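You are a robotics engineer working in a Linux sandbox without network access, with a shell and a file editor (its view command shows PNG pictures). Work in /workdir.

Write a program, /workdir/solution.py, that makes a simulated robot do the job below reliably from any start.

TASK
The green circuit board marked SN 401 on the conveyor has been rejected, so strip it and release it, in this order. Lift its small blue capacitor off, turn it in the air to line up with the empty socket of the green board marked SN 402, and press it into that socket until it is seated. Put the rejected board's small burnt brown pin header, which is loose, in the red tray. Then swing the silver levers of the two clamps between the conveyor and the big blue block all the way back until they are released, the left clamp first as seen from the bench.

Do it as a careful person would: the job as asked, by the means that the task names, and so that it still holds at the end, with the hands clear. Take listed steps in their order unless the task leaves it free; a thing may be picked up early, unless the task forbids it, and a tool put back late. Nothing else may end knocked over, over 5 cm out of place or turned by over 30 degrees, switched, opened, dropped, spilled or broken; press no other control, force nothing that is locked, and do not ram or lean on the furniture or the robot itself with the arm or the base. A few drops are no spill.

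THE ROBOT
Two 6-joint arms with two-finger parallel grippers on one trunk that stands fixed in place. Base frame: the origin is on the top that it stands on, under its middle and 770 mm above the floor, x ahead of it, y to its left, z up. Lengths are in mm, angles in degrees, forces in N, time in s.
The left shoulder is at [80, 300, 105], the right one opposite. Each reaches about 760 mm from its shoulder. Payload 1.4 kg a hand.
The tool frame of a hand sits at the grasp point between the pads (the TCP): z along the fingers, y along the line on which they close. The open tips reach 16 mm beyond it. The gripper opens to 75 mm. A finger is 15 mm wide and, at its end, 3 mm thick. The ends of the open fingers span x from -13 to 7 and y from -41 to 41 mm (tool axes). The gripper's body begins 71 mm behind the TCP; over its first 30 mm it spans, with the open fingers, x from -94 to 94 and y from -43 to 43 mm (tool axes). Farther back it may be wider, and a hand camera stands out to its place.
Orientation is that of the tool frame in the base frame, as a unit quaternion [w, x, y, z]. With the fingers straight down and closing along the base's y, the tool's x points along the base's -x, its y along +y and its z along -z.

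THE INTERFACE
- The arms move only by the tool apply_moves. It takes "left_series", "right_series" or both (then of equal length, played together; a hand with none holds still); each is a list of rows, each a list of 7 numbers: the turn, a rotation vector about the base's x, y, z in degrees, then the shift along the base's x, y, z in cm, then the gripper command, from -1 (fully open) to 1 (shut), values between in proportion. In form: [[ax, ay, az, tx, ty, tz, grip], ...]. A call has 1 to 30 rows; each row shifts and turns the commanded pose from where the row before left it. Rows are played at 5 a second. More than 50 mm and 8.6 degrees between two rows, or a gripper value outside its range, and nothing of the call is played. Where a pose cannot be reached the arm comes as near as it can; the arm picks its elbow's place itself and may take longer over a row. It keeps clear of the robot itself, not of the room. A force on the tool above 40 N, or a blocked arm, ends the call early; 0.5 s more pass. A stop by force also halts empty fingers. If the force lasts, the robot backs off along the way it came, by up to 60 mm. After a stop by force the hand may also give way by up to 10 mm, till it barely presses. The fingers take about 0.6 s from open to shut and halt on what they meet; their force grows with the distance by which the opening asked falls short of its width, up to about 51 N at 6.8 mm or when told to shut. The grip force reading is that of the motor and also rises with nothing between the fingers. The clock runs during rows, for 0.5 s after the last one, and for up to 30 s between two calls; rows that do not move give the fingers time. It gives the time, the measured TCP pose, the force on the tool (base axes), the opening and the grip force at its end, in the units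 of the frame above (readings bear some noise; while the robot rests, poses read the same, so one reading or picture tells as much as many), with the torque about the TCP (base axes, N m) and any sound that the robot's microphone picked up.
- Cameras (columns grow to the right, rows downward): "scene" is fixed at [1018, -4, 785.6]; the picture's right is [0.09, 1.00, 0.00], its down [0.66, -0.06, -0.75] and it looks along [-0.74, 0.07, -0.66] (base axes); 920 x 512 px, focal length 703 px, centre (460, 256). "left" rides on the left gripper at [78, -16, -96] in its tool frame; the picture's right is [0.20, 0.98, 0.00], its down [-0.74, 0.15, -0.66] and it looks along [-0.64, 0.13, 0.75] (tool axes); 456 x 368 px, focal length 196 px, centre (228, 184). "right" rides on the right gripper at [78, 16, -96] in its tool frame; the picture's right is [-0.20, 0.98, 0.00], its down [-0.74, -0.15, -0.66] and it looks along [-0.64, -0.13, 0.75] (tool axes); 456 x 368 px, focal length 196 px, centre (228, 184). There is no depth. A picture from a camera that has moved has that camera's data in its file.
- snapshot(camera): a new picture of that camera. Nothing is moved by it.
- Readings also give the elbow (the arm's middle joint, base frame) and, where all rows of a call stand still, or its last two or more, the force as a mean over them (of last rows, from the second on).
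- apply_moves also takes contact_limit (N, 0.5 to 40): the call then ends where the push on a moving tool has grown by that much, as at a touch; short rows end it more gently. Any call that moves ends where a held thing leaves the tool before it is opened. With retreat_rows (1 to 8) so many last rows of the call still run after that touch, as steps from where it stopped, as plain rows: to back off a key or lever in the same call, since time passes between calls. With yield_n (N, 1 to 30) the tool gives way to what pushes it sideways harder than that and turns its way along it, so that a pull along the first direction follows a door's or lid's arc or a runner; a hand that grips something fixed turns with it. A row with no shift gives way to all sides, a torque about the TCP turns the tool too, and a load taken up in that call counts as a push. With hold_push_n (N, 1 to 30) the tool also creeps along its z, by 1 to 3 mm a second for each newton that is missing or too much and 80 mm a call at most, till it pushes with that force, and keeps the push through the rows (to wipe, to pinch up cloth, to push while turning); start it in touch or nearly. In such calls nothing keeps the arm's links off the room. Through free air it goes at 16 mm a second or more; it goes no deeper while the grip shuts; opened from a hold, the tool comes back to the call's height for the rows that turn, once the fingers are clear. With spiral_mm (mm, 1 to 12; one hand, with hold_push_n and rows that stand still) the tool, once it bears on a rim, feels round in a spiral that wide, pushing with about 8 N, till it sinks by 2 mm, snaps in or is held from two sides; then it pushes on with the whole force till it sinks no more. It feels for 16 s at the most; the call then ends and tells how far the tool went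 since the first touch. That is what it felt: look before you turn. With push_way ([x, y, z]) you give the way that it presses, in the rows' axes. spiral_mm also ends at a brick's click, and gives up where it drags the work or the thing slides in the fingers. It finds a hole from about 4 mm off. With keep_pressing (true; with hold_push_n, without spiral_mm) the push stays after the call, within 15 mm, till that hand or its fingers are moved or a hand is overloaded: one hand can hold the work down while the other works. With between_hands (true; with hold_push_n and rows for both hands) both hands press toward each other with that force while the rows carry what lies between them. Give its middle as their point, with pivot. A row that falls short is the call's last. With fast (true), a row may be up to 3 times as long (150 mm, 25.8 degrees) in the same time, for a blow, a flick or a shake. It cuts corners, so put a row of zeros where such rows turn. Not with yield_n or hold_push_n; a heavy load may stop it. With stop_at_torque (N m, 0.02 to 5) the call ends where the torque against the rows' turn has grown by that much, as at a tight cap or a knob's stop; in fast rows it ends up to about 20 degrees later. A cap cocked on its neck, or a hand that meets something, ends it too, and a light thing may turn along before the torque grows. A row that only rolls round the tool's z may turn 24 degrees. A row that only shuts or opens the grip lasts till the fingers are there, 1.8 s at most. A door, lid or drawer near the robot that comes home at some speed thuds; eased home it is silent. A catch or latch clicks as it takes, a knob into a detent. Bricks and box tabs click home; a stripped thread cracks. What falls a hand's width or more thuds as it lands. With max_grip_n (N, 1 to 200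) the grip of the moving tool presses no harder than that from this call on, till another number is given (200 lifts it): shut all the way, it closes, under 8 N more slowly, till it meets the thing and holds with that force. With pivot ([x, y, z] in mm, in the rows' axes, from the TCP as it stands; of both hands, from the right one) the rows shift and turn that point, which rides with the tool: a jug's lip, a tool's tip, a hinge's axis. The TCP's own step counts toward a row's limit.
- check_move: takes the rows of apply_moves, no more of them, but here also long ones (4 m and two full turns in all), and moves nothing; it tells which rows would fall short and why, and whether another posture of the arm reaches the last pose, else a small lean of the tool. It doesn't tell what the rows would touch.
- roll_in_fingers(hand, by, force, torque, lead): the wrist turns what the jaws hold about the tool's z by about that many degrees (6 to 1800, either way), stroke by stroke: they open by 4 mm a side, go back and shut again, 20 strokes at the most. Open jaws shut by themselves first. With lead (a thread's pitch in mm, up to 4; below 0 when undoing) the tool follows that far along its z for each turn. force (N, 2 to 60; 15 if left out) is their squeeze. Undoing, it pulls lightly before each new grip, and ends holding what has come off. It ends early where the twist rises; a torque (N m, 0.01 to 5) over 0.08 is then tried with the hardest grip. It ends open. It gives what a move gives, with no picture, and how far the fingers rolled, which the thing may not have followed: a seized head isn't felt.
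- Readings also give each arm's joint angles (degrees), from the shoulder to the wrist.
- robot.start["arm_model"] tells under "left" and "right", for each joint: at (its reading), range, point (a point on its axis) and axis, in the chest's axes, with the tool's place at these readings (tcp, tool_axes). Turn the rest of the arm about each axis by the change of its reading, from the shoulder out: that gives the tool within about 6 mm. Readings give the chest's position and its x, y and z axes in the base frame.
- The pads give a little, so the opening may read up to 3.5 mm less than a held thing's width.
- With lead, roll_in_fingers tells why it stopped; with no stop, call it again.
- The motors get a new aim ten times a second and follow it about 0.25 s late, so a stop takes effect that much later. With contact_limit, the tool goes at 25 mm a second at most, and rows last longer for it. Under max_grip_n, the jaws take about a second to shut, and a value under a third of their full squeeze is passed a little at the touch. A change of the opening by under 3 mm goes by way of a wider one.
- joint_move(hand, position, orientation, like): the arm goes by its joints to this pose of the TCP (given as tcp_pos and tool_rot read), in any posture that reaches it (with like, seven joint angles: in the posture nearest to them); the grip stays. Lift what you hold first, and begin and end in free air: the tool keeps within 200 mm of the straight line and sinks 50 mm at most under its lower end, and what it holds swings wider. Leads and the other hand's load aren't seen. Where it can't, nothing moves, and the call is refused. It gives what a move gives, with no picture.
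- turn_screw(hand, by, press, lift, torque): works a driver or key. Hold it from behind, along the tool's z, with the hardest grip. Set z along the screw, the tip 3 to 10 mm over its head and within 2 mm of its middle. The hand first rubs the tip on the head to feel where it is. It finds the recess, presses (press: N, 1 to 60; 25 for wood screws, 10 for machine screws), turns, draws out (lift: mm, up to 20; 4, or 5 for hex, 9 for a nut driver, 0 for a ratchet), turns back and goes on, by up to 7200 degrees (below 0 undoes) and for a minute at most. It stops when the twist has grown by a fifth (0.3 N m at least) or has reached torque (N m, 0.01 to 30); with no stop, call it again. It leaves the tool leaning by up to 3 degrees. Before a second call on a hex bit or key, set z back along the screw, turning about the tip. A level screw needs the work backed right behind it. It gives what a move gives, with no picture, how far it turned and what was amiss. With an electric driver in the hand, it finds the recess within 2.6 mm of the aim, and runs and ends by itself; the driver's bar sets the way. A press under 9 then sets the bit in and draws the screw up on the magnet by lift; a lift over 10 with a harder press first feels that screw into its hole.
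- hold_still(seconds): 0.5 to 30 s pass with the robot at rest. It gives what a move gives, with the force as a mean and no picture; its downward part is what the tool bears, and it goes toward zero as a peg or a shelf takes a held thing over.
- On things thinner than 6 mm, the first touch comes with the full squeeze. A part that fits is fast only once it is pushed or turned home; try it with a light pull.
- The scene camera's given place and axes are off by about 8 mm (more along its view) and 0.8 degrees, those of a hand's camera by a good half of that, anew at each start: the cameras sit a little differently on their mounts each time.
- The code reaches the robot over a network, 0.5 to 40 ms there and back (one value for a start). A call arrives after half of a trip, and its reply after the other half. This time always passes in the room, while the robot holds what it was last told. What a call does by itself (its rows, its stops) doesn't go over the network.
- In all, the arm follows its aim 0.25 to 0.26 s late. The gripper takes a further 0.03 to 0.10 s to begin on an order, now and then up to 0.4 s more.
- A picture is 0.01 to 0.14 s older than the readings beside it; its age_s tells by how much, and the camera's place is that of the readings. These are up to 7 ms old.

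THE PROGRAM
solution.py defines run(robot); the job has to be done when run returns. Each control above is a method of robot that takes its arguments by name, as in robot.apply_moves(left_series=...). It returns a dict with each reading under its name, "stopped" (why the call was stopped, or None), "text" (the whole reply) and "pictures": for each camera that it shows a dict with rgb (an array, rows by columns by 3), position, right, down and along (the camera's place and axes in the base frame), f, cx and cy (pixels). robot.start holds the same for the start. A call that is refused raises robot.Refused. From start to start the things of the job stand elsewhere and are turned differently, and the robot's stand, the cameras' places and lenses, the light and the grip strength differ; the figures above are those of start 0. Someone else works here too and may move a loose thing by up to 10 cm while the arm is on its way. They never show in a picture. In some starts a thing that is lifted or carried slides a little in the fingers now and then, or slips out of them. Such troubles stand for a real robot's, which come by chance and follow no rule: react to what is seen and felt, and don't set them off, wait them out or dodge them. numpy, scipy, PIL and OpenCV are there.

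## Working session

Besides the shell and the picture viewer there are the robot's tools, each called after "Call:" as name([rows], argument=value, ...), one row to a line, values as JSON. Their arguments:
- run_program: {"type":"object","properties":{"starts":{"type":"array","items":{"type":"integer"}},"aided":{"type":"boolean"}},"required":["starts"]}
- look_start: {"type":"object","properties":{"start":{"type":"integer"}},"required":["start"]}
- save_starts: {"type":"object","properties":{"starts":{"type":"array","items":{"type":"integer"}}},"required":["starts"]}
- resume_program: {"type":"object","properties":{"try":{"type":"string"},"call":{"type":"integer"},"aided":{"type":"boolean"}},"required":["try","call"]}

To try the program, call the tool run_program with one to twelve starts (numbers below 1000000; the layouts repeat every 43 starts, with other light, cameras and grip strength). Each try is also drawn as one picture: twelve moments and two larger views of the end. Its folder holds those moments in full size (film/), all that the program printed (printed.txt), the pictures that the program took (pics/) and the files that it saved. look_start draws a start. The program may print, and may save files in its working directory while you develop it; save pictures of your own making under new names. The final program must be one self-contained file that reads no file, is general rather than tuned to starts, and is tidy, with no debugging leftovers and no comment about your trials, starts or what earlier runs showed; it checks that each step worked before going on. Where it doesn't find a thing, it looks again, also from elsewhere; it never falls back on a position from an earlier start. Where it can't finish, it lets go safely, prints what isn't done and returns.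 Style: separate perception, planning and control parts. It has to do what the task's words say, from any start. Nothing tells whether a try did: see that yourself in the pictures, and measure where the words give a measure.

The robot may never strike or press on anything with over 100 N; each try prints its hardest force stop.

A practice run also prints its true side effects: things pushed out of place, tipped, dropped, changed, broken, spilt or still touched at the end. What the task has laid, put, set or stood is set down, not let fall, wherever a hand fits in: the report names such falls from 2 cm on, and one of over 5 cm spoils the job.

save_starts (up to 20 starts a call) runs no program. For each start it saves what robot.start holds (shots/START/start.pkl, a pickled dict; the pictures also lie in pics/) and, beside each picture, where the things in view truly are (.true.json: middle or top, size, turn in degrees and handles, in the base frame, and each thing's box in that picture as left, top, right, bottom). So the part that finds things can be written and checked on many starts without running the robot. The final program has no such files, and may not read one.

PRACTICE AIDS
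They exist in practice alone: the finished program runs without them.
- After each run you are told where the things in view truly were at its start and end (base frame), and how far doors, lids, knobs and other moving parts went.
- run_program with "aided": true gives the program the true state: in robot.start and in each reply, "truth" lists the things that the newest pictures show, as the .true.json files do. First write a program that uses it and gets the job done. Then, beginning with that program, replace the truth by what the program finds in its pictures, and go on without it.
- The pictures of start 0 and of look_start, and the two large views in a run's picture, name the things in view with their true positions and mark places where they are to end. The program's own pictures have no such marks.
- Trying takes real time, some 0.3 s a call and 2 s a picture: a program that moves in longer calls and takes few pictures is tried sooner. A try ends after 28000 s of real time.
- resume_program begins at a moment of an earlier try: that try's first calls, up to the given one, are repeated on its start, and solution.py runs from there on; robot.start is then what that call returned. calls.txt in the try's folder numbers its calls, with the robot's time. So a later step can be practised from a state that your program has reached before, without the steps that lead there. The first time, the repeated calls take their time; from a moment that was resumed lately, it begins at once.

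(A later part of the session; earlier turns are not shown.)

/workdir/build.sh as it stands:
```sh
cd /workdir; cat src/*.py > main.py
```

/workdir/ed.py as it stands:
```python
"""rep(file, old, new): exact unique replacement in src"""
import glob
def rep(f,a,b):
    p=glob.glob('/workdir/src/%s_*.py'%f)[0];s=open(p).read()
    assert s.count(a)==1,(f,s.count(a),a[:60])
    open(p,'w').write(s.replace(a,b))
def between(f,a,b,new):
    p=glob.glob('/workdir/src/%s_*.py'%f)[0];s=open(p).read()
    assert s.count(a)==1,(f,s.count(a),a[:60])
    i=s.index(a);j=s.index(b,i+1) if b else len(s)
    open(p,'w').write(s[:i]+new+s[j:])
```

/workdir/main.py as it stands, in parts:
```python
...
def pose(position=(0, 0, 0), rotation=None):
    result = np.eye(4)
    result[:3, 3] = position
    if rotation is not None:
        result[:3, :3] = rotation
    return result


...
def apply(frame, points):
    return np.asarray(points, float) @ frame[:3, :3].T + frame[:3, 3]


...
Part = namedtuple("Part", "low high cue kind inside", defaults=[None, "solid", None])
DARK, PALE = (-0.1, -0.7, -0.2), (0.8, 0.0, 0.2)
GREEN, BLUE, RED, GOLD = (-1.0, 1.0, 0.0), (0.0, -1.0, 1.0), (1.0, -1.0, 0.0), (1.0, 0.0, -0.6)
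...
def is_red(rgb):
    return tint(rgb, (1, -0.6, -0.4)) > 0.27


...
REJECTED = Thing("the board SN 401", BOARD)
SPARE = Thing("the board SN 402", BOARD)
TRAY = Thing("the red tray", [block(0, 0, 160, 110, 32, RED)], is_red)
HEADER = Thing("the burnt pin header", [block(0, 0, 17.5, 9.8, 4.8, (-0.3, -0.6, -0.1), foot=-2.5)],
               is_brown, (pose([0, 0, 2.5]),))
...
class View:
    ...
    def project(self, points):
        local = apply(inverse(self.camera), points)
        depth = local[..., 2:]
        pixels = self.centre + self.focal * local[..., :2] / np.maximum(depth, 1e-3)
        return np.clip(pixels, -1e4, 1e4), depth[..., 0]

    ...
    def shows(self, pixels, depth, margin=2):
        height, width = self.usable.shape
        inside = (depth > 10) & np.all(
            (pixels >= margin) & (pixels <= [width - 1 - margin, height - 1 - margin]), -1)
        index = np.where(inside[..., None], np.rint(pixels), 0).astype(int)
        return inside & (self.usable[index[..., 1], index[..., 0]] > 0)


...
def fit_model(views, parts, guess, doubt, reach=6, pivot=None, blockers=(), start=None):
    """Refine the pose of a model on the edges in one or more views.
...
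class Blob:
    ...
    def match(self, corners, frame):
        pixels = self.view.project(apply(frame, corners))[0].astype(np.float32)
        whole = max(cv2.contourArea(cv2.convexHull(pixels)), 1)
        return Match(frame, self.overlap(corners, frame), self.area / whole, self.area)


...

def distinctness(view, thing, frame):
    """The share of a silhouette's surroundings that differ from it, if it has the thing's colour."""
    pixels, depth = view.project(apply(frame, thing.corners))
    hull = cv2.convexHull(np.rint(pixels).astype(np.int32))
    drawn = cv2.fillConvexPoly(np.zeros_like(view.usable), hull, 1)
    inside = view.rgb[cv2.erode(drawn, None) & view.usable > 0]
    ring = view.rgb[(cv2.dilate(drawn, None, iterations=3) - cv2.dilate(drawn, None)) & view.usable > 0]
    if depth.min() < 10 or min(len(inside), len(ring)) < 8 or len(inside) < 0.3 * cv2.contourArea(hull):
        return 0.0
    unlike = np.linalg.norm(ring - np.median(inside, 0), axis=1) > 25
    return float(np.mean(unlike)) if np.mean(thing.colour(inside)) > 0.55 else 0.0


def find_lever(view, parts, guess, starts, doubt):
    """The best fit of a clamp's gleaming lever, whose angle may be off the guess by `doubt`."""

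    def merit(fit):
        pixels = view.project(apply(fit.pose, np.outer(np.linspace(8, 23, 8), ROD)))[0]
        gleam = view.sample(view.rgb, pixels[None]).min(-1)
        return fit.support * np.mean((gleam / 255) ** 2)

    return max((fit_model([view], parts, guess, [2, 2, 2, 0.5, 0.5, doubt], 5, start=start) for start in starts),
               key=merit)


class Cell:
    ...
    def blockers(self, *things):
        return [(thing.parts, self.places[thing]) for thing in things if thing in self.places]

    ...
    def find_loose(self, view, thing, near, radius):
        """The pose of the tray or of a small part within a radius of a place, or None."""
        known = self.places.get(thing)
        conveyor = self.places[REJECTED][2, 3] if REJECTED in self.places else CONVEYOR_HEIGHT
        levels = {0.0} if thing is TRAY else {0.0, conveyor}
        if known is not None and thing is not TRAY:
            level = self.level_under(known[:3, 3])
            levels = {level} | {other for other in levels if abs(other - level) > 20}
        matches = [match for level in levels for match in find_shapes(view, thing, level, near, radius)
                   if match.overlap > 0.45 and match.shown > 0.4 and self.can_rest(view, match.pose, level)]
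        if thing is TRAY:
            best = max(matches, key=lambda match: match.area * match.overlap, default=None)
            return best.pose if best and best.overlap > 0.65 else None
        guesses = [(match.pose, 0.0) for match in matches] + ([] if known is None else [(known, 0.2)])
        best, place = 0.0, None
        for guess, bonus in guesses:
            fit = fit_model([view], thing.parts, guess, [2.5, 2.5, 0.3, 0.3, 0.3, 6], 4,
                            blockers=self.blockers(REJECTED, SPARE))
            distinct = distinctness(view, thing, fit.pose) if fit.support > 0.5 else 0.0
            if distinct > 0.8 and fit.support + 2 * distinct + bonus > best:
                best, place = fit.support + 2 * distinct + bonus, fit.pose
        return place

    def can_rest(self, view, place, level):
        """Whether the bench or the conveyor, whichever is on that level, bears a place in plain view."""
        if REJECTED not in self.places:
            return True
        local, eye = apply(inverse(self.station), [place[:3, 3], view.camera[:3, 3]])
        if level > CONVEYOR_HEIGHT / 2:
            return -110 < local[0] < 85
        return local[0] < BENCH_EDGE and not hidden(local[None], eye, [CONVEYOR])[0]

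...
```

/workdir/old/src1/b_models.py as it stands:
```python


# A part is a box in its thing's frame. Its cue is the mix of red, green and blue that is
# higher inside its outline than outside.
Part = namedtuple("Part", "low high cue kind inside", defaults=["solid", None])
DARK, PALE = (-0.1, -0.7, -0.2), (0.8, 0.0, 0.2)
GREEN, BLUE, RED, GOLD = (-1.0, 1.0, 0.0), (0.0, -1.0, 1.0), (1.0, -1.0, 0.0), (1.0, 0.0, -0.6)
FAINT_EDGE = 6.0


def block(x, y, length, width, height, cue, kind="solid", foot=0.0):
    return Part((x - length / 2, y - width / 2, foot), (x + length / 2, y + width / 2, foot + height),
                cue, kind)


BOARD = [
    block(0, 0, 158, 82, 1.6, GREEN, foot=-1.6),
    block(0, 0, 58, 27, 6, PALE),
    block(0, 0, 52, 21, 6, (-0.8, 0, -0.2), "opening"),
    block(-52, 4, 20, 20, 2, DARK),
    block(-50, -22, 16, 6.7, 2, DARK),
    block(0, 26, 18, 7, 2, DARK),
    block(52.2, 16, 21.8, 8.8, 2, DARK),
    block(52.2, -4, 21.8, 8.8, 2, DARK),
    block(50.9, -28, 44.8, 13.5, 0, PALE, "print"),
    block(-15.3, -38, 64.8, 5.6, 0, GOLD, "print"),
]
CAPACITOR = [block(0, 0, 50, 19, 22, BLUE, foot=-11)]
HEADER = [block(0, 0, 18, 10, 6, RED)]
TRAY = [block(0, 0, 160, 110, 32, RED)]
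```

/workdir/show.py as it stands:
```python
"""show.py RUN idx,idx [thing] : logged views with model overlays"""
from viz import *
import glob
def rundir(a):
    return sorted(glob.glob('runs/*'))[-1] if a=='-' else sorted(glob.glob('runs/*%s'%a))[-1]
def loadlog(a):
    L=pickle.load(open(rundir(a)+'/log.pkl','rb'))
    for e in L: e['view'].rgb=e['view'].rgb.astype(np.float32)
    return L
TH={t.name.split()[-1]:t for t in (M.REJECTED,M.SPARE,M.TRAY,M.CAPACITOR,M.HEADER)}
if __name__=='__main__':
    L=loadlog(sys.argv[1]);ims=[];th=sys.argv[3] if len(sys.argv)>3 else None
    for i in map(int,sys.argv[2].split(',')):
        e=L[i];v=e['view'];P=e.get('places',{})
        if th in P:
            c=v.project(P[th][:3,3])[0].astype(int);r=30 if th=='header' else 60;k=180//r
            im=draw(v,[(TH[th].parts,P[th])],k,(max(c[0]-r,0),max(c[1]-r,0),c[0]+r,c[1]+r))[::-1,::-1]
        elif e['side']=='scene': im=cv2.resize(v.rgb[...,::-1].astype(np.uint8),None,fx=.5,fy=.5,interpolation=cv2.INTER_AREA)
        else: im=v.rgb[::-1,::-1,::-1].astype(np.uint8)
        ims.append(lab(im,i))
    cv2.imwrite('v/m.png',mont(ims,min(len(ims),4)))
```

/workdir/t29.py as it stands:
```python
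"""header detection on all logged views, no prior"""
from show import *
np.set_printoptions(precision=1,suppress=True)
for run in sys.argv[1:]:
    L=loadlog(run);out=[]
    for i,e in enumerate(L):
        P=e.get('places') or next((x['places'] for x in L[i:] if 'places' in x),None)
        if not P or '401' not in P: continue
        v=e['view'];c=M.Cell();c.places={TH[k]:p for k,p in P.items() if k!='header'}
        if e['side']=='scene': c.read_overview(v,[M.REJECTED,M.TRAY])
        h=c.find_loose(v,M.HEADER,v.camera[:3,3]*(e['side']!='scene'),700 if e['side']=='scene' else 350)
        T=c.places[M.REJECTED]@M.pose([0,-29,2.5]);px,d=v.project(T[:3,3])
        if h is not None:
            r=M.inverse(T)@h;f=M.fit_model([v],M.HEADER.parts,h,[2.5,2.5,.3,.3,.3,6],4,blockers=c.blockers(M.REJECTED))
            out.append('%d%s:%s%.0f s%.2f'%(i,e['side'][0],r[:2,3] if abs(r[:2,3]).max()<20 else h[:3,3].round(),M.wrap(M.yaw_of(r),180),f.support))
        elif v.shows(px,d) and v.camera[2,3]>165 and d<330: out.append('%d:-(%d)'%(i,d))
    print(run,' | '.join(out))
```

```bash
cd /workdir; export OMP_NUM_THREADS=1; cat > e7.py <<'E'
from ed import *
between('f','def distinctness','def find_lever','''def inside_and_round(view, thing, frame):
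    """The colours within a thing's silhouette and those round it; None if too little of it shows."""
    pixels, depth = view.project(apply(frame, thing.corners))
    hull = cv2.convexHull(np.rint(pixels).astype(np.int32))
    drawn = cv2.fillConvexPoly(np.zeros_like(view.usable), hull, 1)
    inside = view.rgb[cv2.erode(drawn, None) & view.usable > 0]
    ring = view.rgb[(cv2.dilate(drawn, None, iterations=3) - cv2.dilate(drawn, None)) & view.usable > 0]
    if depth.min() < 10 or min(len(inside), len(ring)) < 8 or len(inside) < 0.3 * cv2.contourArea(hull):
        return None
    return inside, ring


def fit_resting(view, thing, guess, blockers):
    """Refine a small part's pose on its level. Gives a merit, which is zero if it is not there, and the pose."""
    colours = inside_and_round(view, thing, guess)
    if colours is None:
        return 0.0, guess
    parts = [thing.parts[0]._replace(cue=NOT_RED)] if is_red(colours[1]).mean() > 0.5 else thing.parts
    fit = fit_model([view], parts, guess, [2.5, 2.5, 0.3, 0.3, 0.3, 6], 4, blockers=blockers)
    colours = inside_and_round(view, thing, fit.pose)
    if fit.support < 0.5 or colours is None or thing.colour(colours[0]).mean() < 0.55:
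        return 0.0, guess
    unlike = np.mean(np.linalg.norm(colours[1] - np.median(colours[0], 0), axis=1) > 25)
    return (fit.support + 2 * unlike if unlike > 0.8 else 0.0), fit.pose


''')
between('g','        guesses = [(match.pose, 0.0)','    def can_rest','''        blockers = self.blockers(REJECTED, SPARE)
        fits = [fit_resting(view, thing, match.pose, blockers) for match in matches]
        if known is not None:
            merit, place = fit_resting(view, thing, known, blockers)
            fits.append((1.08 * merit, place))
        merit, place = max(fits, key=lambda fit: fit[0], default=(0.0, None))
        return place if merit else None

''')
rep('b','DARK, PALE = (-0.1, -0.7, -0.2), (0.8, 0.0, 0.2)','DARK, PALE, BROWN, NOT_RED = (-0.1, -0.7, -0.2), (0.8, 0.0, 0.2), (0.35, -1.0, 0.2), (-1.0, 0.5, 0.3)')
rep('b','4.8, (-0.3, -0.6, -0.1), foot','4.8, BROWN, foot')
E
python e7.py; sh build.sh; python t29.py 019_start0 022_start1 022_start15 022_start23
```

```text
019_start0 2l:[533. 115. 159.]-1 s0.00 | 4l:[-0.2 -0.4]1 s0.72 | 5l:[ 0.2 -0.2]-2 s1.00 | 6l:[ 0.1 -0.2]1 s0.97 | 14s:[-0.2 -0.8]-1 s1.00 | 15l:[ 0.1 -0.6]0 s1.00 | 16l:[ 0.  -0.6]-1 s0.91 | 17l:[-0.1 -0.8]-6 s0.86 | 18l:[-0.2 -0.9]1 s0.95 | 19l:[-1.  -1.2]9 s1.00 | 20l:[ 0.1 -0.9]7 s0.96 | 21l:[-0.  -0.8]-2 s0.93 | 24l:[ 208. -160.    3.]56 s0.00 | 25l:[ 208. -160.    3.]60 s0.00 | 26:-(163) | 30:-(160)
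022_start1 0s:[-0.3  0.2]3 s0.81 | 4l:[-0.1 -0.3]-8 s0.72 | 5l:[ 0.  -0.3]1 s0.92 | 6l:[-0.2 -0.2]3 s0.97 | 14s:[-0.   0.4]-1 s1.00 | 15l:[-0.3 -0.9]0 s0.96 | 16l:[-0.4 -0.6]-7 s1.00 | 17l:[-0.5  0.2]-2 s0.96 | 20l:[ 258. -303.    2.]-35 s0.00 | 21l:[ 255. -298.    2.]-44 s0.00 | 22:-(168) | 29:-(183) | 32:-(172) | 34:-(170)
022_start15 5l:[-0.1 -0.5]6 s0.77 | 6l:[-0.  -0.2]1 s0.93 | 7l:[ 0.1 -0. ]1 s0.85 | 34s:[-0.1  0.2]-1 s1.00 | 35r:[-0.2 -0.8]-0 s0.94 | 36s:[-0.1  0.2]-2 s1.00 | 37r:[590.  84. 152.]90 s1.00 | 38:-(149) | 39:-(251) | 42:-(329) | 45l:[-0.1 -0.6]0 s0.92 | 49:-(185) | 50r:[ -3.4 -13.5]-89 s0.77 | 51s:[-0.1  0.2]-1 s1.00 | 52r:[ 0.  -0.8]-10 s0.79 | 56r:[-0.  -0.5]11 s0.76
022_start23 0s:[-0.1  0.8]-1 s1.00 | 4l:[ 0.3 -0.4]6 s0.96 | 5l:[ 0.  -0.1]4 s1.00 | 6l:[-0.2 -0.2]-1 s0.86 | 17l:[-0.2 -0.5]5 s0.80 | 18l:[-0.3 -0.9]-8 s0.76 | 19l:[-0.5  0.1]-8 s0.83 | 22l:[ 231. -316.    2.]-77 s0.33 | 23l:[ 230. -315.    3.]-78 s0.37 | 24:-(167) | 31:-(163)
```

```bash
cd /workdir; ls; wc -l src/*.py; cat build.sh; cat ed.py
```

```text
__pycache__
armerr.pkl
armerr.py
armerr.txt
ba.py
ba2.py
build.sh
cams007.pkl
dev.py
dev_solution.py
e1.py
e2.py
e3.py
e4.py
e5.py
e6.py
e7.py
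ed.py
exp.py
exp_solution.py
fing.pkl
fing.py
harness.py
kin.py
later
main.py
mont.py
old
pics
rej_scene.pkl
runs
shots
show.py
showlog.py
solution.py
src
start0
summ.py
sweep.py
t1.py
t10.py
t11.py
t12.py
t13.py
t14.py
t15.py
t16.py
t17.py
t2.py
t20.py
t21.py
t22.py
t23.py
t24.py
t25.py
t26.py
t27.py
t28.py
t29.py
t3.py
t30.py
t31.py
t4.py
t5.py
t6.py
t7.py
t8.py
t9.py
truth.py
v
viz.py
   82 src/a_geometry.py
   95 src/b_models.py
  200 src/c_fit.py
   80 src/d_search.py
   69 src/e_fingers.py
  120 src/f_shapes.py
  135 src/g_cell.py
   71 src/k_chain.py
  122 src/l_room.py
  179 src/m_plans.py
  154 src/p_hand.py
  155 src/q_rig.py
  334 src/r_job.py
 1796 total
cd /workdir; cat src/*.py > main.py
"""rep(file, old, new): exact unique replacement in src"""
import glob
def rep(f,a,b):
    p=glob.glob('/workdir/src/%s_*.py'%f)[0];s=open(p).read()
    assert s.count(a)==1,(f,s.count(a),a[:60])
    open(p,'w').write(s.replace(a,b))
def between(f,a,b,new):
    p=glob.glob('/workdir/src/%s_*.py'%f)[0];s=open(p).read()
    assert s.count(a)==1,(f,s.count(a),a[:60])
    i=s.index(a);j=s.index(b,i+1) if b else len(s)
    open(p,'w').write(s[:i]+new+s[j:])
```

```bash
cd /workdir; cat src/r_job.py
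```

```text
class Job:
    """The steps of the task. Each looks, acts, and looks again until it sees that it is done."""

    RELEASED = 9.0

    def __init__(self, robot):
        self.rig = Rig(robot)
        self.cell, self.places = self.rig.cell, self.rig.cell.places

    @staticmethod
    def persist(attempt, tries):
        """Repeat an attempt until it reports success."""
        for _ in range(tries):
            try:
                if attempt():
                    return
            except Trouble as trouble:
                print(f"Trying again: {trouble}.")
        raise Trouble("it did not work in several tries")

    # Moving a small part

    def move(self, thing, finished):
        """Take a part to its target, through stopovers if need be, until `finished` says so."""

        def attempt():
            hand = self.rig.active
            if not hand.load:
                hand = self.rig.locate(thing)
                if finished(hand):
                    return True
                hand = self.fetch(thing, hand)
            self.deliver(hand)
            return False

        self.persist(attempt, 10)

    def fetch(self, thing, seeker):
        """Pick a part up with the hand that suits best, and give that hand."""
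        for sides in (self.rig.hands, None):
            picks = (plan_picks(self.rig.space_for, sides or [seeker.side], thing, self.cell)
                     or plan_picks(self.rig.space_for, sides or [seeker.side], thing, self.cell, direct=False))
            if not picks:
                raise Trouble(f"no hand can take {thing.name} where it lies")
            _, side, grasp = picks[0]
            if side == seeker.side:
                break
            seeker = self.rig.locate(thing, self.rig.hands[side])
        self.pick(seeker, thing, grasp)
        return seeker

    def pick(self, hand, thing, grasp):
        """Come down on a part, following it by sight, and lift it."""

        def track(must_see):
            planned = self.places[thing]
            seen = self.rig.observe(hand, thing, planned[:3, 3])
            series = approach(self.places[thing] @ grasp.tool)
            ease = self.rig.space_for(hand.side, hand.opening, thing).ease(series[None])[0]
            if (must_see and not seen) or thing.shift(planned, self.places[thing]) > 15 or ease < 0:
                raise Trouble(f"{thing.name} is not where it was")
            return series

        hand.set_opening(opening_for(grasp.width))
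        self.rig.travel(hand, approach(self.places[thing] @ grasp.tool)[0])
        series = track(must_see=True)
        try:
            hand.glide(series[1])
            hand.settle(track(must_see=False)[2], 1.5, 2)
            held = inverse(grasp.tool)
            held[[0, 2], 3] = (inverse(hand.tool) @ self.places[thing])[[0, 2], 3]
            hand.set_opening(0)
            if not hand.grips(grasp.width):
                hand.set_opening(opening_for(grasp.width))
                raise Trouble(f"the fingers did not get hold of {thing.name}")
            hand.load = Load(thing, held, grasp.width)
            del self.places[thing]
        finally:
            self.back_out(hand)

    def back_out(self, hand):
        hand.glide(*approach(hand.goal)[1::-1])

    def watch_load(self, hand, view):
        """See how the capacitor lies in the fingers, for it may have slid."""
        fit = fit_held(view.within(hand.tool), hand.load.thing, hand.load.held, hand.opening)
        if fit.support > 0.5:
            hand.load = hand.load._replace(held=fit.pose)

    def placing(self, hand):
        """The best pose at its target for what a hand holds, or None if it reaches none."""
        thing = hand.load.thing
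        targets, costs = targets_for(thing, self.cell)
        best, _ = plan_placing(self.rig.space_for(hand.side, opening_for(hand.load.width)), hand.load.held,
                               targets, costs)
        return None if best is None else targets[best]

    def deliver(self, hand):
        """Carry a part to its target, turning it on the way, or to a stopover for a new grasp."""
        thing = hand.load.thing
        home = SPARE if thing is CAPACITOR else TRAY
        target = self.placing(hand)
        if target is not None:
            lookout = raised(approach(target @ inverse(hand.load.held))[0], 40)
            if self.rig.space_of(hand).ease(lookout[None, None], 25, False)[0] > FEASIBLE:
                self.rig.travel(hand, lookout)
            self.rig.end_visit(SPARE)
            view = self.rig.observe(hand, home, self.places[home][:3, 3], 150)
            if not view:
                self.rig.locate(home, hand)
            elif thing is CAPACITOR:
                self.watch_load(hand, view)
            target = self.placing(hand)
        if target is None:
            self.stop_over(hand)
        elif thing is CAPACITOR:
            self.insert(hand, inverse(self.places[SPARE]) @ target)
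        else:
            self.set_down(hand, target, TRAY)

    def stop_over(self, hand):
        stop = plan_stopover(self.rig.space_for, hand.side, *hand.load, self.cell)
        if stop is None:
            raise Trouble(f"there is no place to take {hand.load.thing.name} anew")
        self.set_down(hand, stop)

    def set_down(self, hand, place, container=None):
        series = approach(place @ inverse(hand.load.held))
        self.rig.travel(hand, series[0])
        if container:
            planned = self.places[container]
            self.rig.observe(hand, container, planned[:3, 3], 150)
            if apart(planned, self.places[container]) > 20:
                raise Trouble(f"{container.name} is not where it was")
        try:
            hand.glide(*series[1:], speed=40)
            self.let_go(hand)
        finally:
            self.back_out(hand)

    def let_go(self, hand):
        (thing, held, width), hand.load = hand.load, None
        place = hand.tool @ held
        self.places[thing] = flat_pose(place[:3, 3], yaw_of(place))
        hand.set_opening(opening_for(width))

    # The capacitor

    def insert(self, hand, seat):
        """Line the capacitor up over the socket by sight and lower it in."""

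        def tool_at(height, shift=0.0):
            return self.places[SPARE] @ pose([shift, 0, height]) @ seat @ inverse(hand.load.held)

        def line_up():
            before = tool_at(0)
            view = self.rig.observe(hand, SPARE, self.places[SPARE][:3, 3])
            if not view:
                raise Trouble(f"{SPARE.name} is not where it was")
            self.watch_load(hand, view)
            if apart(before, tool_at(0)) > 8 and self.placing(hand) is None:
                raise Trouble(f"{CAPACITOR.name} has slid in the fingers")

        self.rig.travel(hand, tool_at(24))
        try:
            line_up()
            for shift in (0.0, 0.0, 1.2, -1.2):
                hand.glide(tool_at(SOCKET_HEIGHT + 3.5), speed=30)
                line_up()
                hand.settle(tool_at(SOCKET_HEIGHT + 2.5, shift), 0.6)
                hand.nudge([0, 0, (tool_at(-3) - hand.tool)[2, 3]], speed=12)
                self.rig.end_visit(SPARE)
                if (hand.tool - tool_at(0))[2, 3] < SOCKET_HEIGHT - 2.5:
                    break
                hand.nudge([0, 0, 13])
            else:
                hand.glide(tool_at(SOCKET_HEIGHT), speed=12)
            hand.nudge(0.7 * (hand.tool - hand.goal)[:3, 3])
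            self.let_go(hand)
        finally:
            self.back_out(hand)

    def measure_seat(self, hand):
        """How far the capacitor is from its seat, seen from two sides: a pose in the socket's frame."""
        views = []
        for aside in (-45, 45, 0):
            view = self.rig.visit(hand, SPARE, self.places[SPARE][:3, 3], 60, 35, aside)
            if view:
                views.append(view.within(self.places[SPARE]))
            if len(views) == 2:
                guess = inverse(self.places[SPARE]) @ self.places[CAPACITOR]
                fit = max((fit_model(views, CAPACITOR.parts, start, [3, 3, 4, 4, 5, 3], 6, blockers=[(BOARD, np.eye(4))])
                           for start in (guess, SEAT)), key=lambda fit: fit.support)
                if fit.support > 0.55:
                    self.places[CAPACITOR] = self.places[SPARE] @ fit.pose
                    return fit.pose @ inverse(SEAT)
        raise Trouble(f"{CAPACITOR.name} cannot be made out in its socket")

    def press(self, hand):
        """Press on the middle of the capacitor's top with the shut fingers."""

        def bearing_pose():
            tool = plan_press(self.rig.space_for(hand.side, 0, CAPACITOR), apply(self.places[SPARE], [0, 0, 22]))
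            if tool is None:
                raise Trouble(f"the {hand.side} hand cannot press on {CAPACITOR.name}")
            return tool

        hand.set_opening(0)
        self.rig.travel(hand, raised(bearing_pose(), 35))
        if not self.rig.observe(hand, SPARE, self.places[SPARE][:3, 3]):
            raise Trouble(f"{SPARE.name} is not where it was")
        try:
            hand.settle(raised(bearing_pose(), 9), 1.5, 2)
            free = hand.force[2]
            hand.nudge([0, 0, -10], speed=15)
            for _ in range(6):
                if hand.force[2] - free > 18:
                    break
                hand.nudge([0, 0, -1.5])
        finally:
            self.rig.end_visit(SPARE)
            self.back_out(hand)

    def capacitor_seated(self, hand):
        """If the capacitor is in the socket, press it home; tells whether it is seated then."""
        offset = inverse(self.places[SPARE]) @ self.places[CAPACITOR]
        if np.linalg.norm(offset[:2, 3]) > 12 or abs(wrap(yaw_of(offset), 180)) > 8:
            return False
        self.press(hand)
        offset = self.measure_seat(hand)
        rise = apply(offset, CAPACITOR.corners + SEAT[:3, 3])[:, 2].max() - apply(SEAT, CAPACITOR.corners)[:, 2].max()
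        if 1.5 < rise < 4.5:
            raise Trouble(f"{CAPACITOR.name} still stands {rise:.1f} mm too high")
        return rise <= 1.5

    def move_capacitor(self):
        self.rig.survey()
        self.move(CAPACITOR, self.capacitor_seated)

    # The header

    def header_in_tray(self, hand):
        if self.places[HEADER][2, 3] > CONVEYOR_HEIGHT / 2:
            return False
        self.rig.locate(TRAY, hand)
        return self.cell.bearer(self.places[HEADER][:3, 3]) is TRAY

    def move_header(self):
        self.rig.overview(TRAY)
        self.move(HEADER, self.header_in_tray)

    # The clamps

    def read_lever(self, hand, clamp):
        """Look at a lever from where a hand is, and note how it stands. Tells whether it was seen."""
        view = hand.look()
        self.rig.register(hand, view, REJECTED, None, 0)
        return self.cell.read_lever(view, clamp)

    def swing_lever(self, hand, clamp, swing):
        """Take hold of a lever, the hand standing before it, and swing it back to its stop."""

        def grips():
            return swing_grips(swing, self.cell, clamp, np.linspace(self.cell.swings[clamp], -OVERSWING, 12))

        try:
            hand.glide(lever_approach(grips()[0])[1])
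            self.read_lever(hand, clamp)
            hand.settle(grips()[0], 2, 2)
            hand.set_opening(0)
            if not hand.grips(7):
                raise Trouble(f"the fingers did not get hold of the {clamp} lever")
            hand.glide(*grips()[1:], speed=50)
            self.cell.swings[clamp] = 0.0
            self.rig.end_visit(REJECTED)
        finally:
            hand.set_opening(LEVER_OPENING)
            hand.glide(*lever_approach(hand.goal)[1::-1])

    def release(self, clamp):
        def attempt():
            swing = plan_swing(self.rig.space_for, self.rig.hands, self.cell, clamp)
            if swing is None:
                raise Trouble(f"no hand can swing the {clamp} lever")
            hand = self.rig.locate(REJECTED, self.rig.hands[swing.side])
            hand.set_opening(LEVER_OPENING)
            planned = self.cell.swings[clamp]
            before = lever_approach(swing_grips(swing, self.cell, clamp, [planned])[0])[0]
            for height in (0, 25, 50):
                self.rig.travel(hand, raised(before, height))
                if self.read_lever(hand, clamp):
                    break
            else:
                raise Trouble(f"the {clamp} lever was not found")
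            if self.cell.swings[clamp] < self.RELEASED:
                return True
            if abs(self.cell.swings[clamp] - planned) > 15:
                raise Trouble(f"the {clamp} lever stands otherwise than thought")
            self.swing_lever(hand, clamp, swing)
            return self.read_lever(hand, clamp) and self.cell.swings[clamp] < self.RELEASED

        self.persist(attempt, 5)

    # The end

    def withdraw(self):
        """Set down what is still held, and take both arms out of the way."""
        for hand in (self.rig.active, self.rig.other(self.rig.active)):
            try:
                if hand.load:
                    self.stop_over(hand)
                self.rig.park(hand)
            except Trouble as trouble:
                print(f"The {hand.side} arm stays where it is: {trouble}.")


def run(robot):
    job = Job(robot)
    steps = [("seat the capacitor in SN 402", job.move_capacitor),
             ("put the header in the red tray", job.move_header),
             ("release the left clamp", lambda: job.release("left")),
             ("release the right clamp", lambda: job.release("right"))]
    for number, (name, step) in enumerate(steps):
        try:
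            step()
        except Trouble as trouble:
            print(f"Could not {name}: {trouble}.")
            print("Not done: " + "; ".join(name for name, _ in steps[number:]) + ".")
            break
    else:
        print("All steps are done.")
    job.withdraw()
```

```bash
cd /workdir; cat src/a_geometry.py src/b_models.py src/c_fit.py
```

```text
"""Strips the rejected board SN 401 and releases its clamps.

The capacitor goes into the socket of SN 402, the burnt header into the red tray, and then
the left and the right clamp lever are swung back. Models of the things are fitted to the
pictures, and each sighting of a board also corrects the arm's own errors.

Poses are 4 x 4 matrices, lengths are in mm, angles in degrees.
"""
import copy
import itertools
from collections import namedtuple
from dataclasses import dataclass

import cv2
import numpy as np
from scipy.optimize import least_squares
from scipy.spatial.transform import Rotation

# ======================================================================================
# Geometry
# ======================================================================================


def turn(vector):
    """Rotation matrix of a rotation vector."""
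    return Rotation.from_rotvec(np.radians(vector)).as_matrix()


def turn_of(matrix):
    """Rotation vector of a rotation matrix."""
    return np.degrees(Rotation.from_matrix(matrix[:3, :3]).as_rotvec())


def pose(position=(0, 0, 0), rotation=None):
    result = np.eye(4)
    result[:3, 3] = position
    if rotation is not None:
        result[:3, :3] = rotation
    return result


def flat_pose(position, yaw=0.0):
    return pose(position, turn([0, 0, yaw]))


def raised(frame, height):
    return pose([0, 0, height]) @ frame


def inverse(frame):
    return np.linalg.inv(frame)


def apply(frame, points):
    return np.asarray(points, float) @ frame[:3, :3].T + frame[:3, 3]


def bearing(vector):
    return float(np.degrees(np.arctan2(vector[1], vector[0])))


def yaw_of(frame):
    return bearing(frame[:3, 0])


def wrap(angle, period=360.0):
    return (angle + period / 2) % period - period / 2


def unit(vectors):
    return vectors / np.maximum(np.linalg.norm(vectors, axis=-1, keepdims=True), 1e-9)


def blend(first, second, share):
    """The pose that lies a share of the way from one pose to another."""
    rotation = turn(share * turn_of(second @ inverse(first))) @ first[:3, :3]
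    return pose(first[:3, 3] + share * (second - first)[:3, 3], rotation)


def apart(first, second):
    """How far two poses differ, a degree counting as a millimetre."""
    return np.linalg.norm(np.r_[(second - first)[:3, 3], turn_of(second @ inverse(first))])


# ======================================================================================
# Models: the shapes and colours of the things
# ======================================================================================

# A part is a box, a line or a rod in its thing's frame. Its cue is the mix of red, green and
# blue that is higher inside its outline than outside.
Part = namedtuple("Part", "low high cue kind inside", defaults=[None, "solid", None])
DARK, PALE, BROWN, NOT_RED = (-0.1, -0.7, -0.2), (0.8, 0.0, 0.2), (0.35, -1.0, 0.2), (-1.0, 0.5, 0.3)
GREEN, BLUE, RED, GOLD = (-1.0, 1.0, 0.0), (0.0, -1.0, 1.0), (1.0, -1.0, 0.0), (1.0, 0.0, -0.6)


def block(x, y, length, width, height, cue=None, kind="solid", foot=0.0):
    return Part((x - length / 2, y - width / 2, foot), (x + length / 2, y + width / 2, foot + height),
                cue, kind)


def corners_of(part):
    return np.array(list(itertools.product(*zip(part.low, part.high))), float)


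def tint(rgb, cue):
    """How strongly a colour shows, whatever the brightness."""
    return rgb @ np.array(cue, np.float32) / (rgb.max(-1) + 25)


def is_blue(rgb):
    return (tint(rgb, (-0.5, -0.5, 1)) > 0.2) & (tint(rgb, BLUE) > 0.12)


def is_red(rgb):
    return tint(rgb, (1, -0.6, -0.4)) > 0.27


def is_brown(rgb):
    redness = tint(rgb, RED)
    warm = (tint(rgb, (1, 0, -1)) > 0.07) & (tint(rgb, (0, 1, -1)) < 0.16)
    return warm & (redness > 0.02) & (redness < 0.36) & (rgb[..., 1] < 130)


@dataclass(eq=False)
class Thing:
    """Something to look for. Its first part is its body; a stance is a way to rest on a surface."""
    name: str
    parts: list
    colour: object = None
    stances: tuple = (np.eye(4),)

    @property
    def corners(self):
        return corners_of(self.parts[0])

    def shift(self, first, second):
        """How far a corner moves at most between two poses."""
        return np.linalg.norm(apply(second - first, self.corners), axis=1).max()


BOARD_THICKNESS, SOCKET_HEIGHT, CONVEYOR_HEIGHT, TRAY_FLOOR = 1.6, 6.0, 157.0, 4.0
BOARD = [
    block(0, 0, 158, 82, BOARD_THICKNESS, GREEN, "print", -BOARD_THICKNESS),
    block(0, 0, 57.7, 26.8, SOCKET_HEIGHT, PALE),
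    block(0, 0, 52, 21, SOCKET_HEIGHT, (-0.8, 0, -0.2), "opening"),
    block(-52, 4, 19.8, 19.8, 2.1, DARK),
    block(-50, -22, 15.8, 6.8, 2.1, DARK),
    block(0, 26, 17.8, 6.8, 2.1, DARK),
    block(52, 16, 21.8, 8.8, 2.1, DARK),
    block(52, -4, 21.8, 8.8, 2.1, DARK),
    block(50.5, -28, 45, 13.8, 0, PALE, "print"),
    block(-15.5, -37.9, 65, 5.4, 0, GOLD, "print"),
]
REJECTED = Thing("the board SN 401", BOARD)
SPARE = Thing("the board SN 402", BOARD)
TRAY = Thing("the red tray", [block(0, 0, 160, 110, 32, RED)], is_red)
HEADER = Thing("the burnt pin header", [block(0, 0, 17.5, 9.8, 4.8, BROWN, foot=-2.5)],
               is_brown, (pose([0, 0, 2.5]),))
SEAT = pose([0, 0, 11])
CAPACITOR = Thing(
    "the capacitor",
    [block(0, 0, 48.4, 18.3, 21.3, BLUE, foot=-10.5)]
    + [block(end, 0, 1, 10, 12.4, (0, 1, -1), foot=-11) for end in (-24.5, 24.5)],
    is_blue, (SEAT, raised(SEAT, SOCKET_HEIGHT)))

# The station's frame lies on the rejected board, with x pointing away from the bench. A clamp
# turns about its pivot there, from CLAMPED down to zero, which is released.
STATION = flat_pose((0, 0, 0), 90)
BENCH_EDGE = -170.0
CONVEYOR = Part((-82, -900, -400), (500, 900, 2))
PIVOTS = {"left": (93, 52, 45.5), "right": (93, -75, 43.5)}
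CLAMPED = 58.0
ROD = turn([0, 0, -CLAMPED]) @ [0.87, 0, 0.49]
LEVER = [Part(5 * ROD, 24 * ROD, PALE, "rod", 3.4)]
# Seen from above, the clamp's L-shaped arm is paler than the rail and darker than the board.
LEVER_AND_ARM = LEVER + [block(x, y, length, width, 0, cue, "print", -2)
                         for x, y, length, width in ((0, 29, 7, 44), (-5.5, 48, 18, 11)) for cue in (PALE, DARK)]


# ======================================================================================
# Perception
# ======================================================================================

FAINT_EDGE = 6.0


def balance(rgb):
    """Take out the colour cast, going by the pale surfaces, most of which are grey."""
    colours = rgb[::4, ::4].reshape(-1, 3)
    light = colours.sum(1)
    pale = (light > np.percentile(light, 55)) & (colours.max(1) < 250)
    pale &= np.ptp(colours, axis=1) < 0.25 * colours.max(1)
    if pale.sum() < 100:
        return rgb
    return rgb / np.median(3 * colours[pale] / light[pale, None], axis=0)


class View:
    """A picture and the pose of its camera (x right, y down, z along)."""

    def __init__(self, picture):
        self.rgb = balance(np.asarray(picture["rgb"], np.float32))
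        axes = np.array([picture["right"], picture["down"], picture["along"]], float).T
        self.camera = pose(picture["position"], Rotation.from_matrix(axes).as_matrix())
        self.focal = float(picture["f"])
        self.centre = np.array([picture["cx"], picture["cy"]], float) - 0.5
        self.usable = np.ones(self.rgb.shape[:2], np.uint8)

    def project(self, points):
        local = apply(inverse(self.camera), points)
        depth = local[..., 2:]
        pixels = self.centre + self.focal * local[..., :2] / np.maximum(depth, 1e-3)
        return np.clip(pixels, -1e4, 1e4), depth[..., 0]

    def ground(self, pixel, height):
        """Where the ray through a pixel meets a level plane; far away if it points above it."""
        ray = self.camera[:3, :3] @ np.r_[(pixel - self.centre) / self.focal, 1]
        return self.camera[:3, 3] + ray * (self.camera[2, 3] - height) / max(-ray[2], 1e-3)

    def within(self, frame):
        """The same view with its camera given in another frame."""
        view = copy.copy(self)
        view.camera = inverse(frame) @ self.camera
        return view

    def sample(self, image, pixels):
        pixels = np.asarray(pixels, np.float32)
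        return cv2.remap(image, pixels, None, cv2.INTER_LINEAR, borderMode=cv2.BORDER_REPLICATE)

    def shows(self, pixels, depth, margin=2):
        height, width = self.usable.shape
        inside = (depth > 10) & np.all(
            (pixels >= margin) & (pixels <= [width - 1 - margin, height - 1 - margin]), -1)
        index = np.where(inside[..., None], np.rint(pixels), 0).astype(int)
        return inside & (self.usable[index[..., 1], index[..., 0]] > 0)


def outline(part, eye):
    """The edges of a part that stand out from a viewpoint: (start, end, point inside)."""
    low, high = np.array(part.low, float), np.array(part.high, float)
    if part.kind == "line":
        yield low, high, np.array(part.inside, float)
        return
    middle = (low + high) / 2
    if part.kind == "rod":
        flank = part.inside * unit(np.cross(high - low, middle - eye))
        yield from ((low + side, high + side, middle) for side in (flank, -flank))
        tip = high + part.inside * unit(np.cross(middle - eye, flank))
        yield tip - 0.7 * flank, tip + 0.7 * flank, middle
        return
    facing = [(eye[i] < low[i], eye[i] > high[i]) for i in range(3)]
    for along in range(3):
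        if high[along] == low[along]:
            continue
        first, second = (i for i in range(3) if i != along)
        for side, other in itertools.product((0, 1), repeat=2):
            on_top = second == 2 and other == 1
            if part.kind == "solid":
                wanted = facing[first][side] != facing[second][other]
            elif part.kind == "opening":
                wanted = on_top and facing[first][side]
            else:
                wanted = on_top
            if wanted:
                start, end, inside = low.copy(), high.copy(), middle.copy()
                start[first] = end[first] = (low, high)[side][first]
                start[second] = end[second] = (low, high)[other][second]
                if part.kind != "solid":
                    inside[2] = high[2]
                yield start, end, inside


def hidden(points, eye, parts):
    """Which points lie behind one of the solid parts."""
    ray = points - eye
    ray[np.abs(ray) < 1e-9] = 1e-9
    result = np.zeros(len(points), bool)
    for part in parts:
        if part.kind == "solid":
            low = (np.array(part.low) + 0.2 - eye) / ray
            high = (np.array(part.high) - 0.2 - eye) / ray
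            enter, leave = np.minimum(low, high).max(1), np.maximum(low, high).min(1)
            result |= (enter < leave) & (enter > 0) & (enter < 1)
    return result


Probes = namedtuple("Probes", "view points normals offsets response part")
Fit = namedtuple("Fit", "pose support count spread")


def probe_edges(view, parts, frame, reach, blockers):
    """Look across the expected edges of a model, `reach` pixels to either side."""
    eye = apply(inverse(frame), view.camera[:3, 3])
    points, tangents, insides, owners = [], [], [], []
    for index, part in enumerate(parts):
        for start, end, inside in outline(part, eye):
            ends, depth = view.project(apply(frame, [start, end]))
            length = np.linalg.norm(ends[1] - ends[0]) if depth.min() > 10 else 300
            count = int(min(length / 2.5, 60))
            if count < 1:
                continue
            margin = max(0.08, min(0.4, 1.5 / length))
            steps = np.linspace(margin, 1 - margin, count) if count > 1 else np.array([0.5])
            points.append(start + steps[:, None] * (end - start))
            tangents += [unit(end - start)] * count
            insides += [inside] * count
            owners += [index] * count
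    if not points:
        return None
    points, owners = np.concatenate(points), np.array(owners)
    pixels, depth = view.project(apply(frame, points))
    keep = view.shows(pixels, depth) & ~hidden(points, eye, parts)
    for other_parts, other in blockers:
        into = inverse(other) @ frame
        keep &= ~hidden(apply(into, points), apply(into, eye), other_parts)
    if keep.sum() < 3:
        return None
    points, pixels, depth, owners = points[keep], pixels[keep], depth[keep], owners[keep]
    along = unit(view.project(apply(frame, points + np.array(tangents)[keep]))[0] - pixels)
    normals = along[:, ::-1] * [1, -1]
    inward = view.project(apply(frame, points + 0.1 * (np.array(insides)[keep] - points)))[0]
    normals *= np.where(np.sum((inward - pixels) * normals, 1) < 0, -1, 1)[:, None]

    steps = np.arange(-reach - 2, reach + 2.01, 0.5)
    line = pixels[:, None] + steps[:, None] * normals[:, None]
    colours = sum(view.sample(view.rgb, line + k * along[:, None]) for k in (-1, 0, 1)) / 3
    cues = np.array([part.cue for part in parts], np.float32)[owners]
    profile = np.einsum("nmc,nc->nm", colours, cues)
    slope = cv2.filter2D(profile, -1, np.array([[-1, -2, -2, 0, 2, 2, 1]], np.float32) / 10)
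    slope = np.maximum(slope[:, 4:-4], 0) ** 2
    slope *= view.shows(line[:, 4:-4], depth[:, None], margin=1)
    response = slope / (slope.max(1, keepdims=True) + FAINT_EDGE ** 2)
    offsets = steps[4:-4] + np.sum(pixels * normals, 1)[:, None]
    return Probes(view, points, normals, offsets, response, owners)


def edge_terms(probes, frame, pivot, width):
    """Residuals, weights and derivatives of the probed edges at a pose."""
    view = probes.view
    world = apply(frame, probes.points)
    pixels, depth = view.project(world)
    gaps = probes.offsets - np.sum(pixels * probes.normals, 1)[:, None]
    pull = probes.response * np.exp(-0.5 * (gaps / width) ** 2)
    mass = pull.sum(1)
    residual = (pull * gaps).sum(1) / (mass + 1e-9) * (1 + min(0.7, 0.5 / width ** 2))
    weight = mass ** 2 / (mass ** 2 + 1)
    lean = -np.sum((pixels - view.centre) * probes.normals, 1) / view.focal
    rate = (np.c_[probes.normals, lean] * (view.focal / depth)[:, None]) @ view.camera[:3, :3].T
    return residual, weight, np.c_[rate, np.radians(np.cross(world - pivot, rate))]


def fit_model(views, parts, guess, doubt, reach=6, pivot=None, blockers=(), start=None):
    """Refine the pose of a model on the edges in one or more views.

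    `doubt` is how far the guess may be off: along x, y, z and about x, y, z at `pivot`.
    The result tells the share of edges that were met, their number and the doubt left.
    """
    pivot = guess[:3, 3] if pivot is None else np.asarray(pivot, float)
    prior = np.diag(1 / np.asarray(doubt, float) ** 2)
    frame = guess if start is None else start
    widths = [reach / 1.5 ** k for k in range(1, 9) if reach / 1.5 ** k > 1.1] + [1.0, 0.8, 0.8]
    for width in widths:
        probed = [probe_edges(view, parts, frame, np.ceil(2.5 * width), blockers) for view in views]
        probed = [probes for probes in probed if probes is not None]
        if not probed:
            return Fit(guess, 0.0, 0, np.asarray(doubt, float))
        for _ in range(4):
            terms = [edge_terms(probes, frame, pivot, width) for probes in probed]
            residual, weight, rates = (np.concatenate(term) for term in zip(*terms))
            weighted = rates.T * weight / (1.2 * width) ** 2
            moved = frame @ inverse(guess)
            drift = np.r_[apply(moved, pivot) - pivot, turn_of(moved)]
            information = weighted @ rates + prior
            step = np.linalg.solve(information, weighted @ residual - prior @ drift)
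            frame = pose(pivot + step[:3], turn(step[3:])) @ pose(-pivot) @ frame
    met = (weight > 0.5) & (np.abs(residual) < 0.7)
    return Fit(frame, float(met.mean()), int(met.sum()), np.sqrt(np.diag(np.linalg.inv(information))))
```

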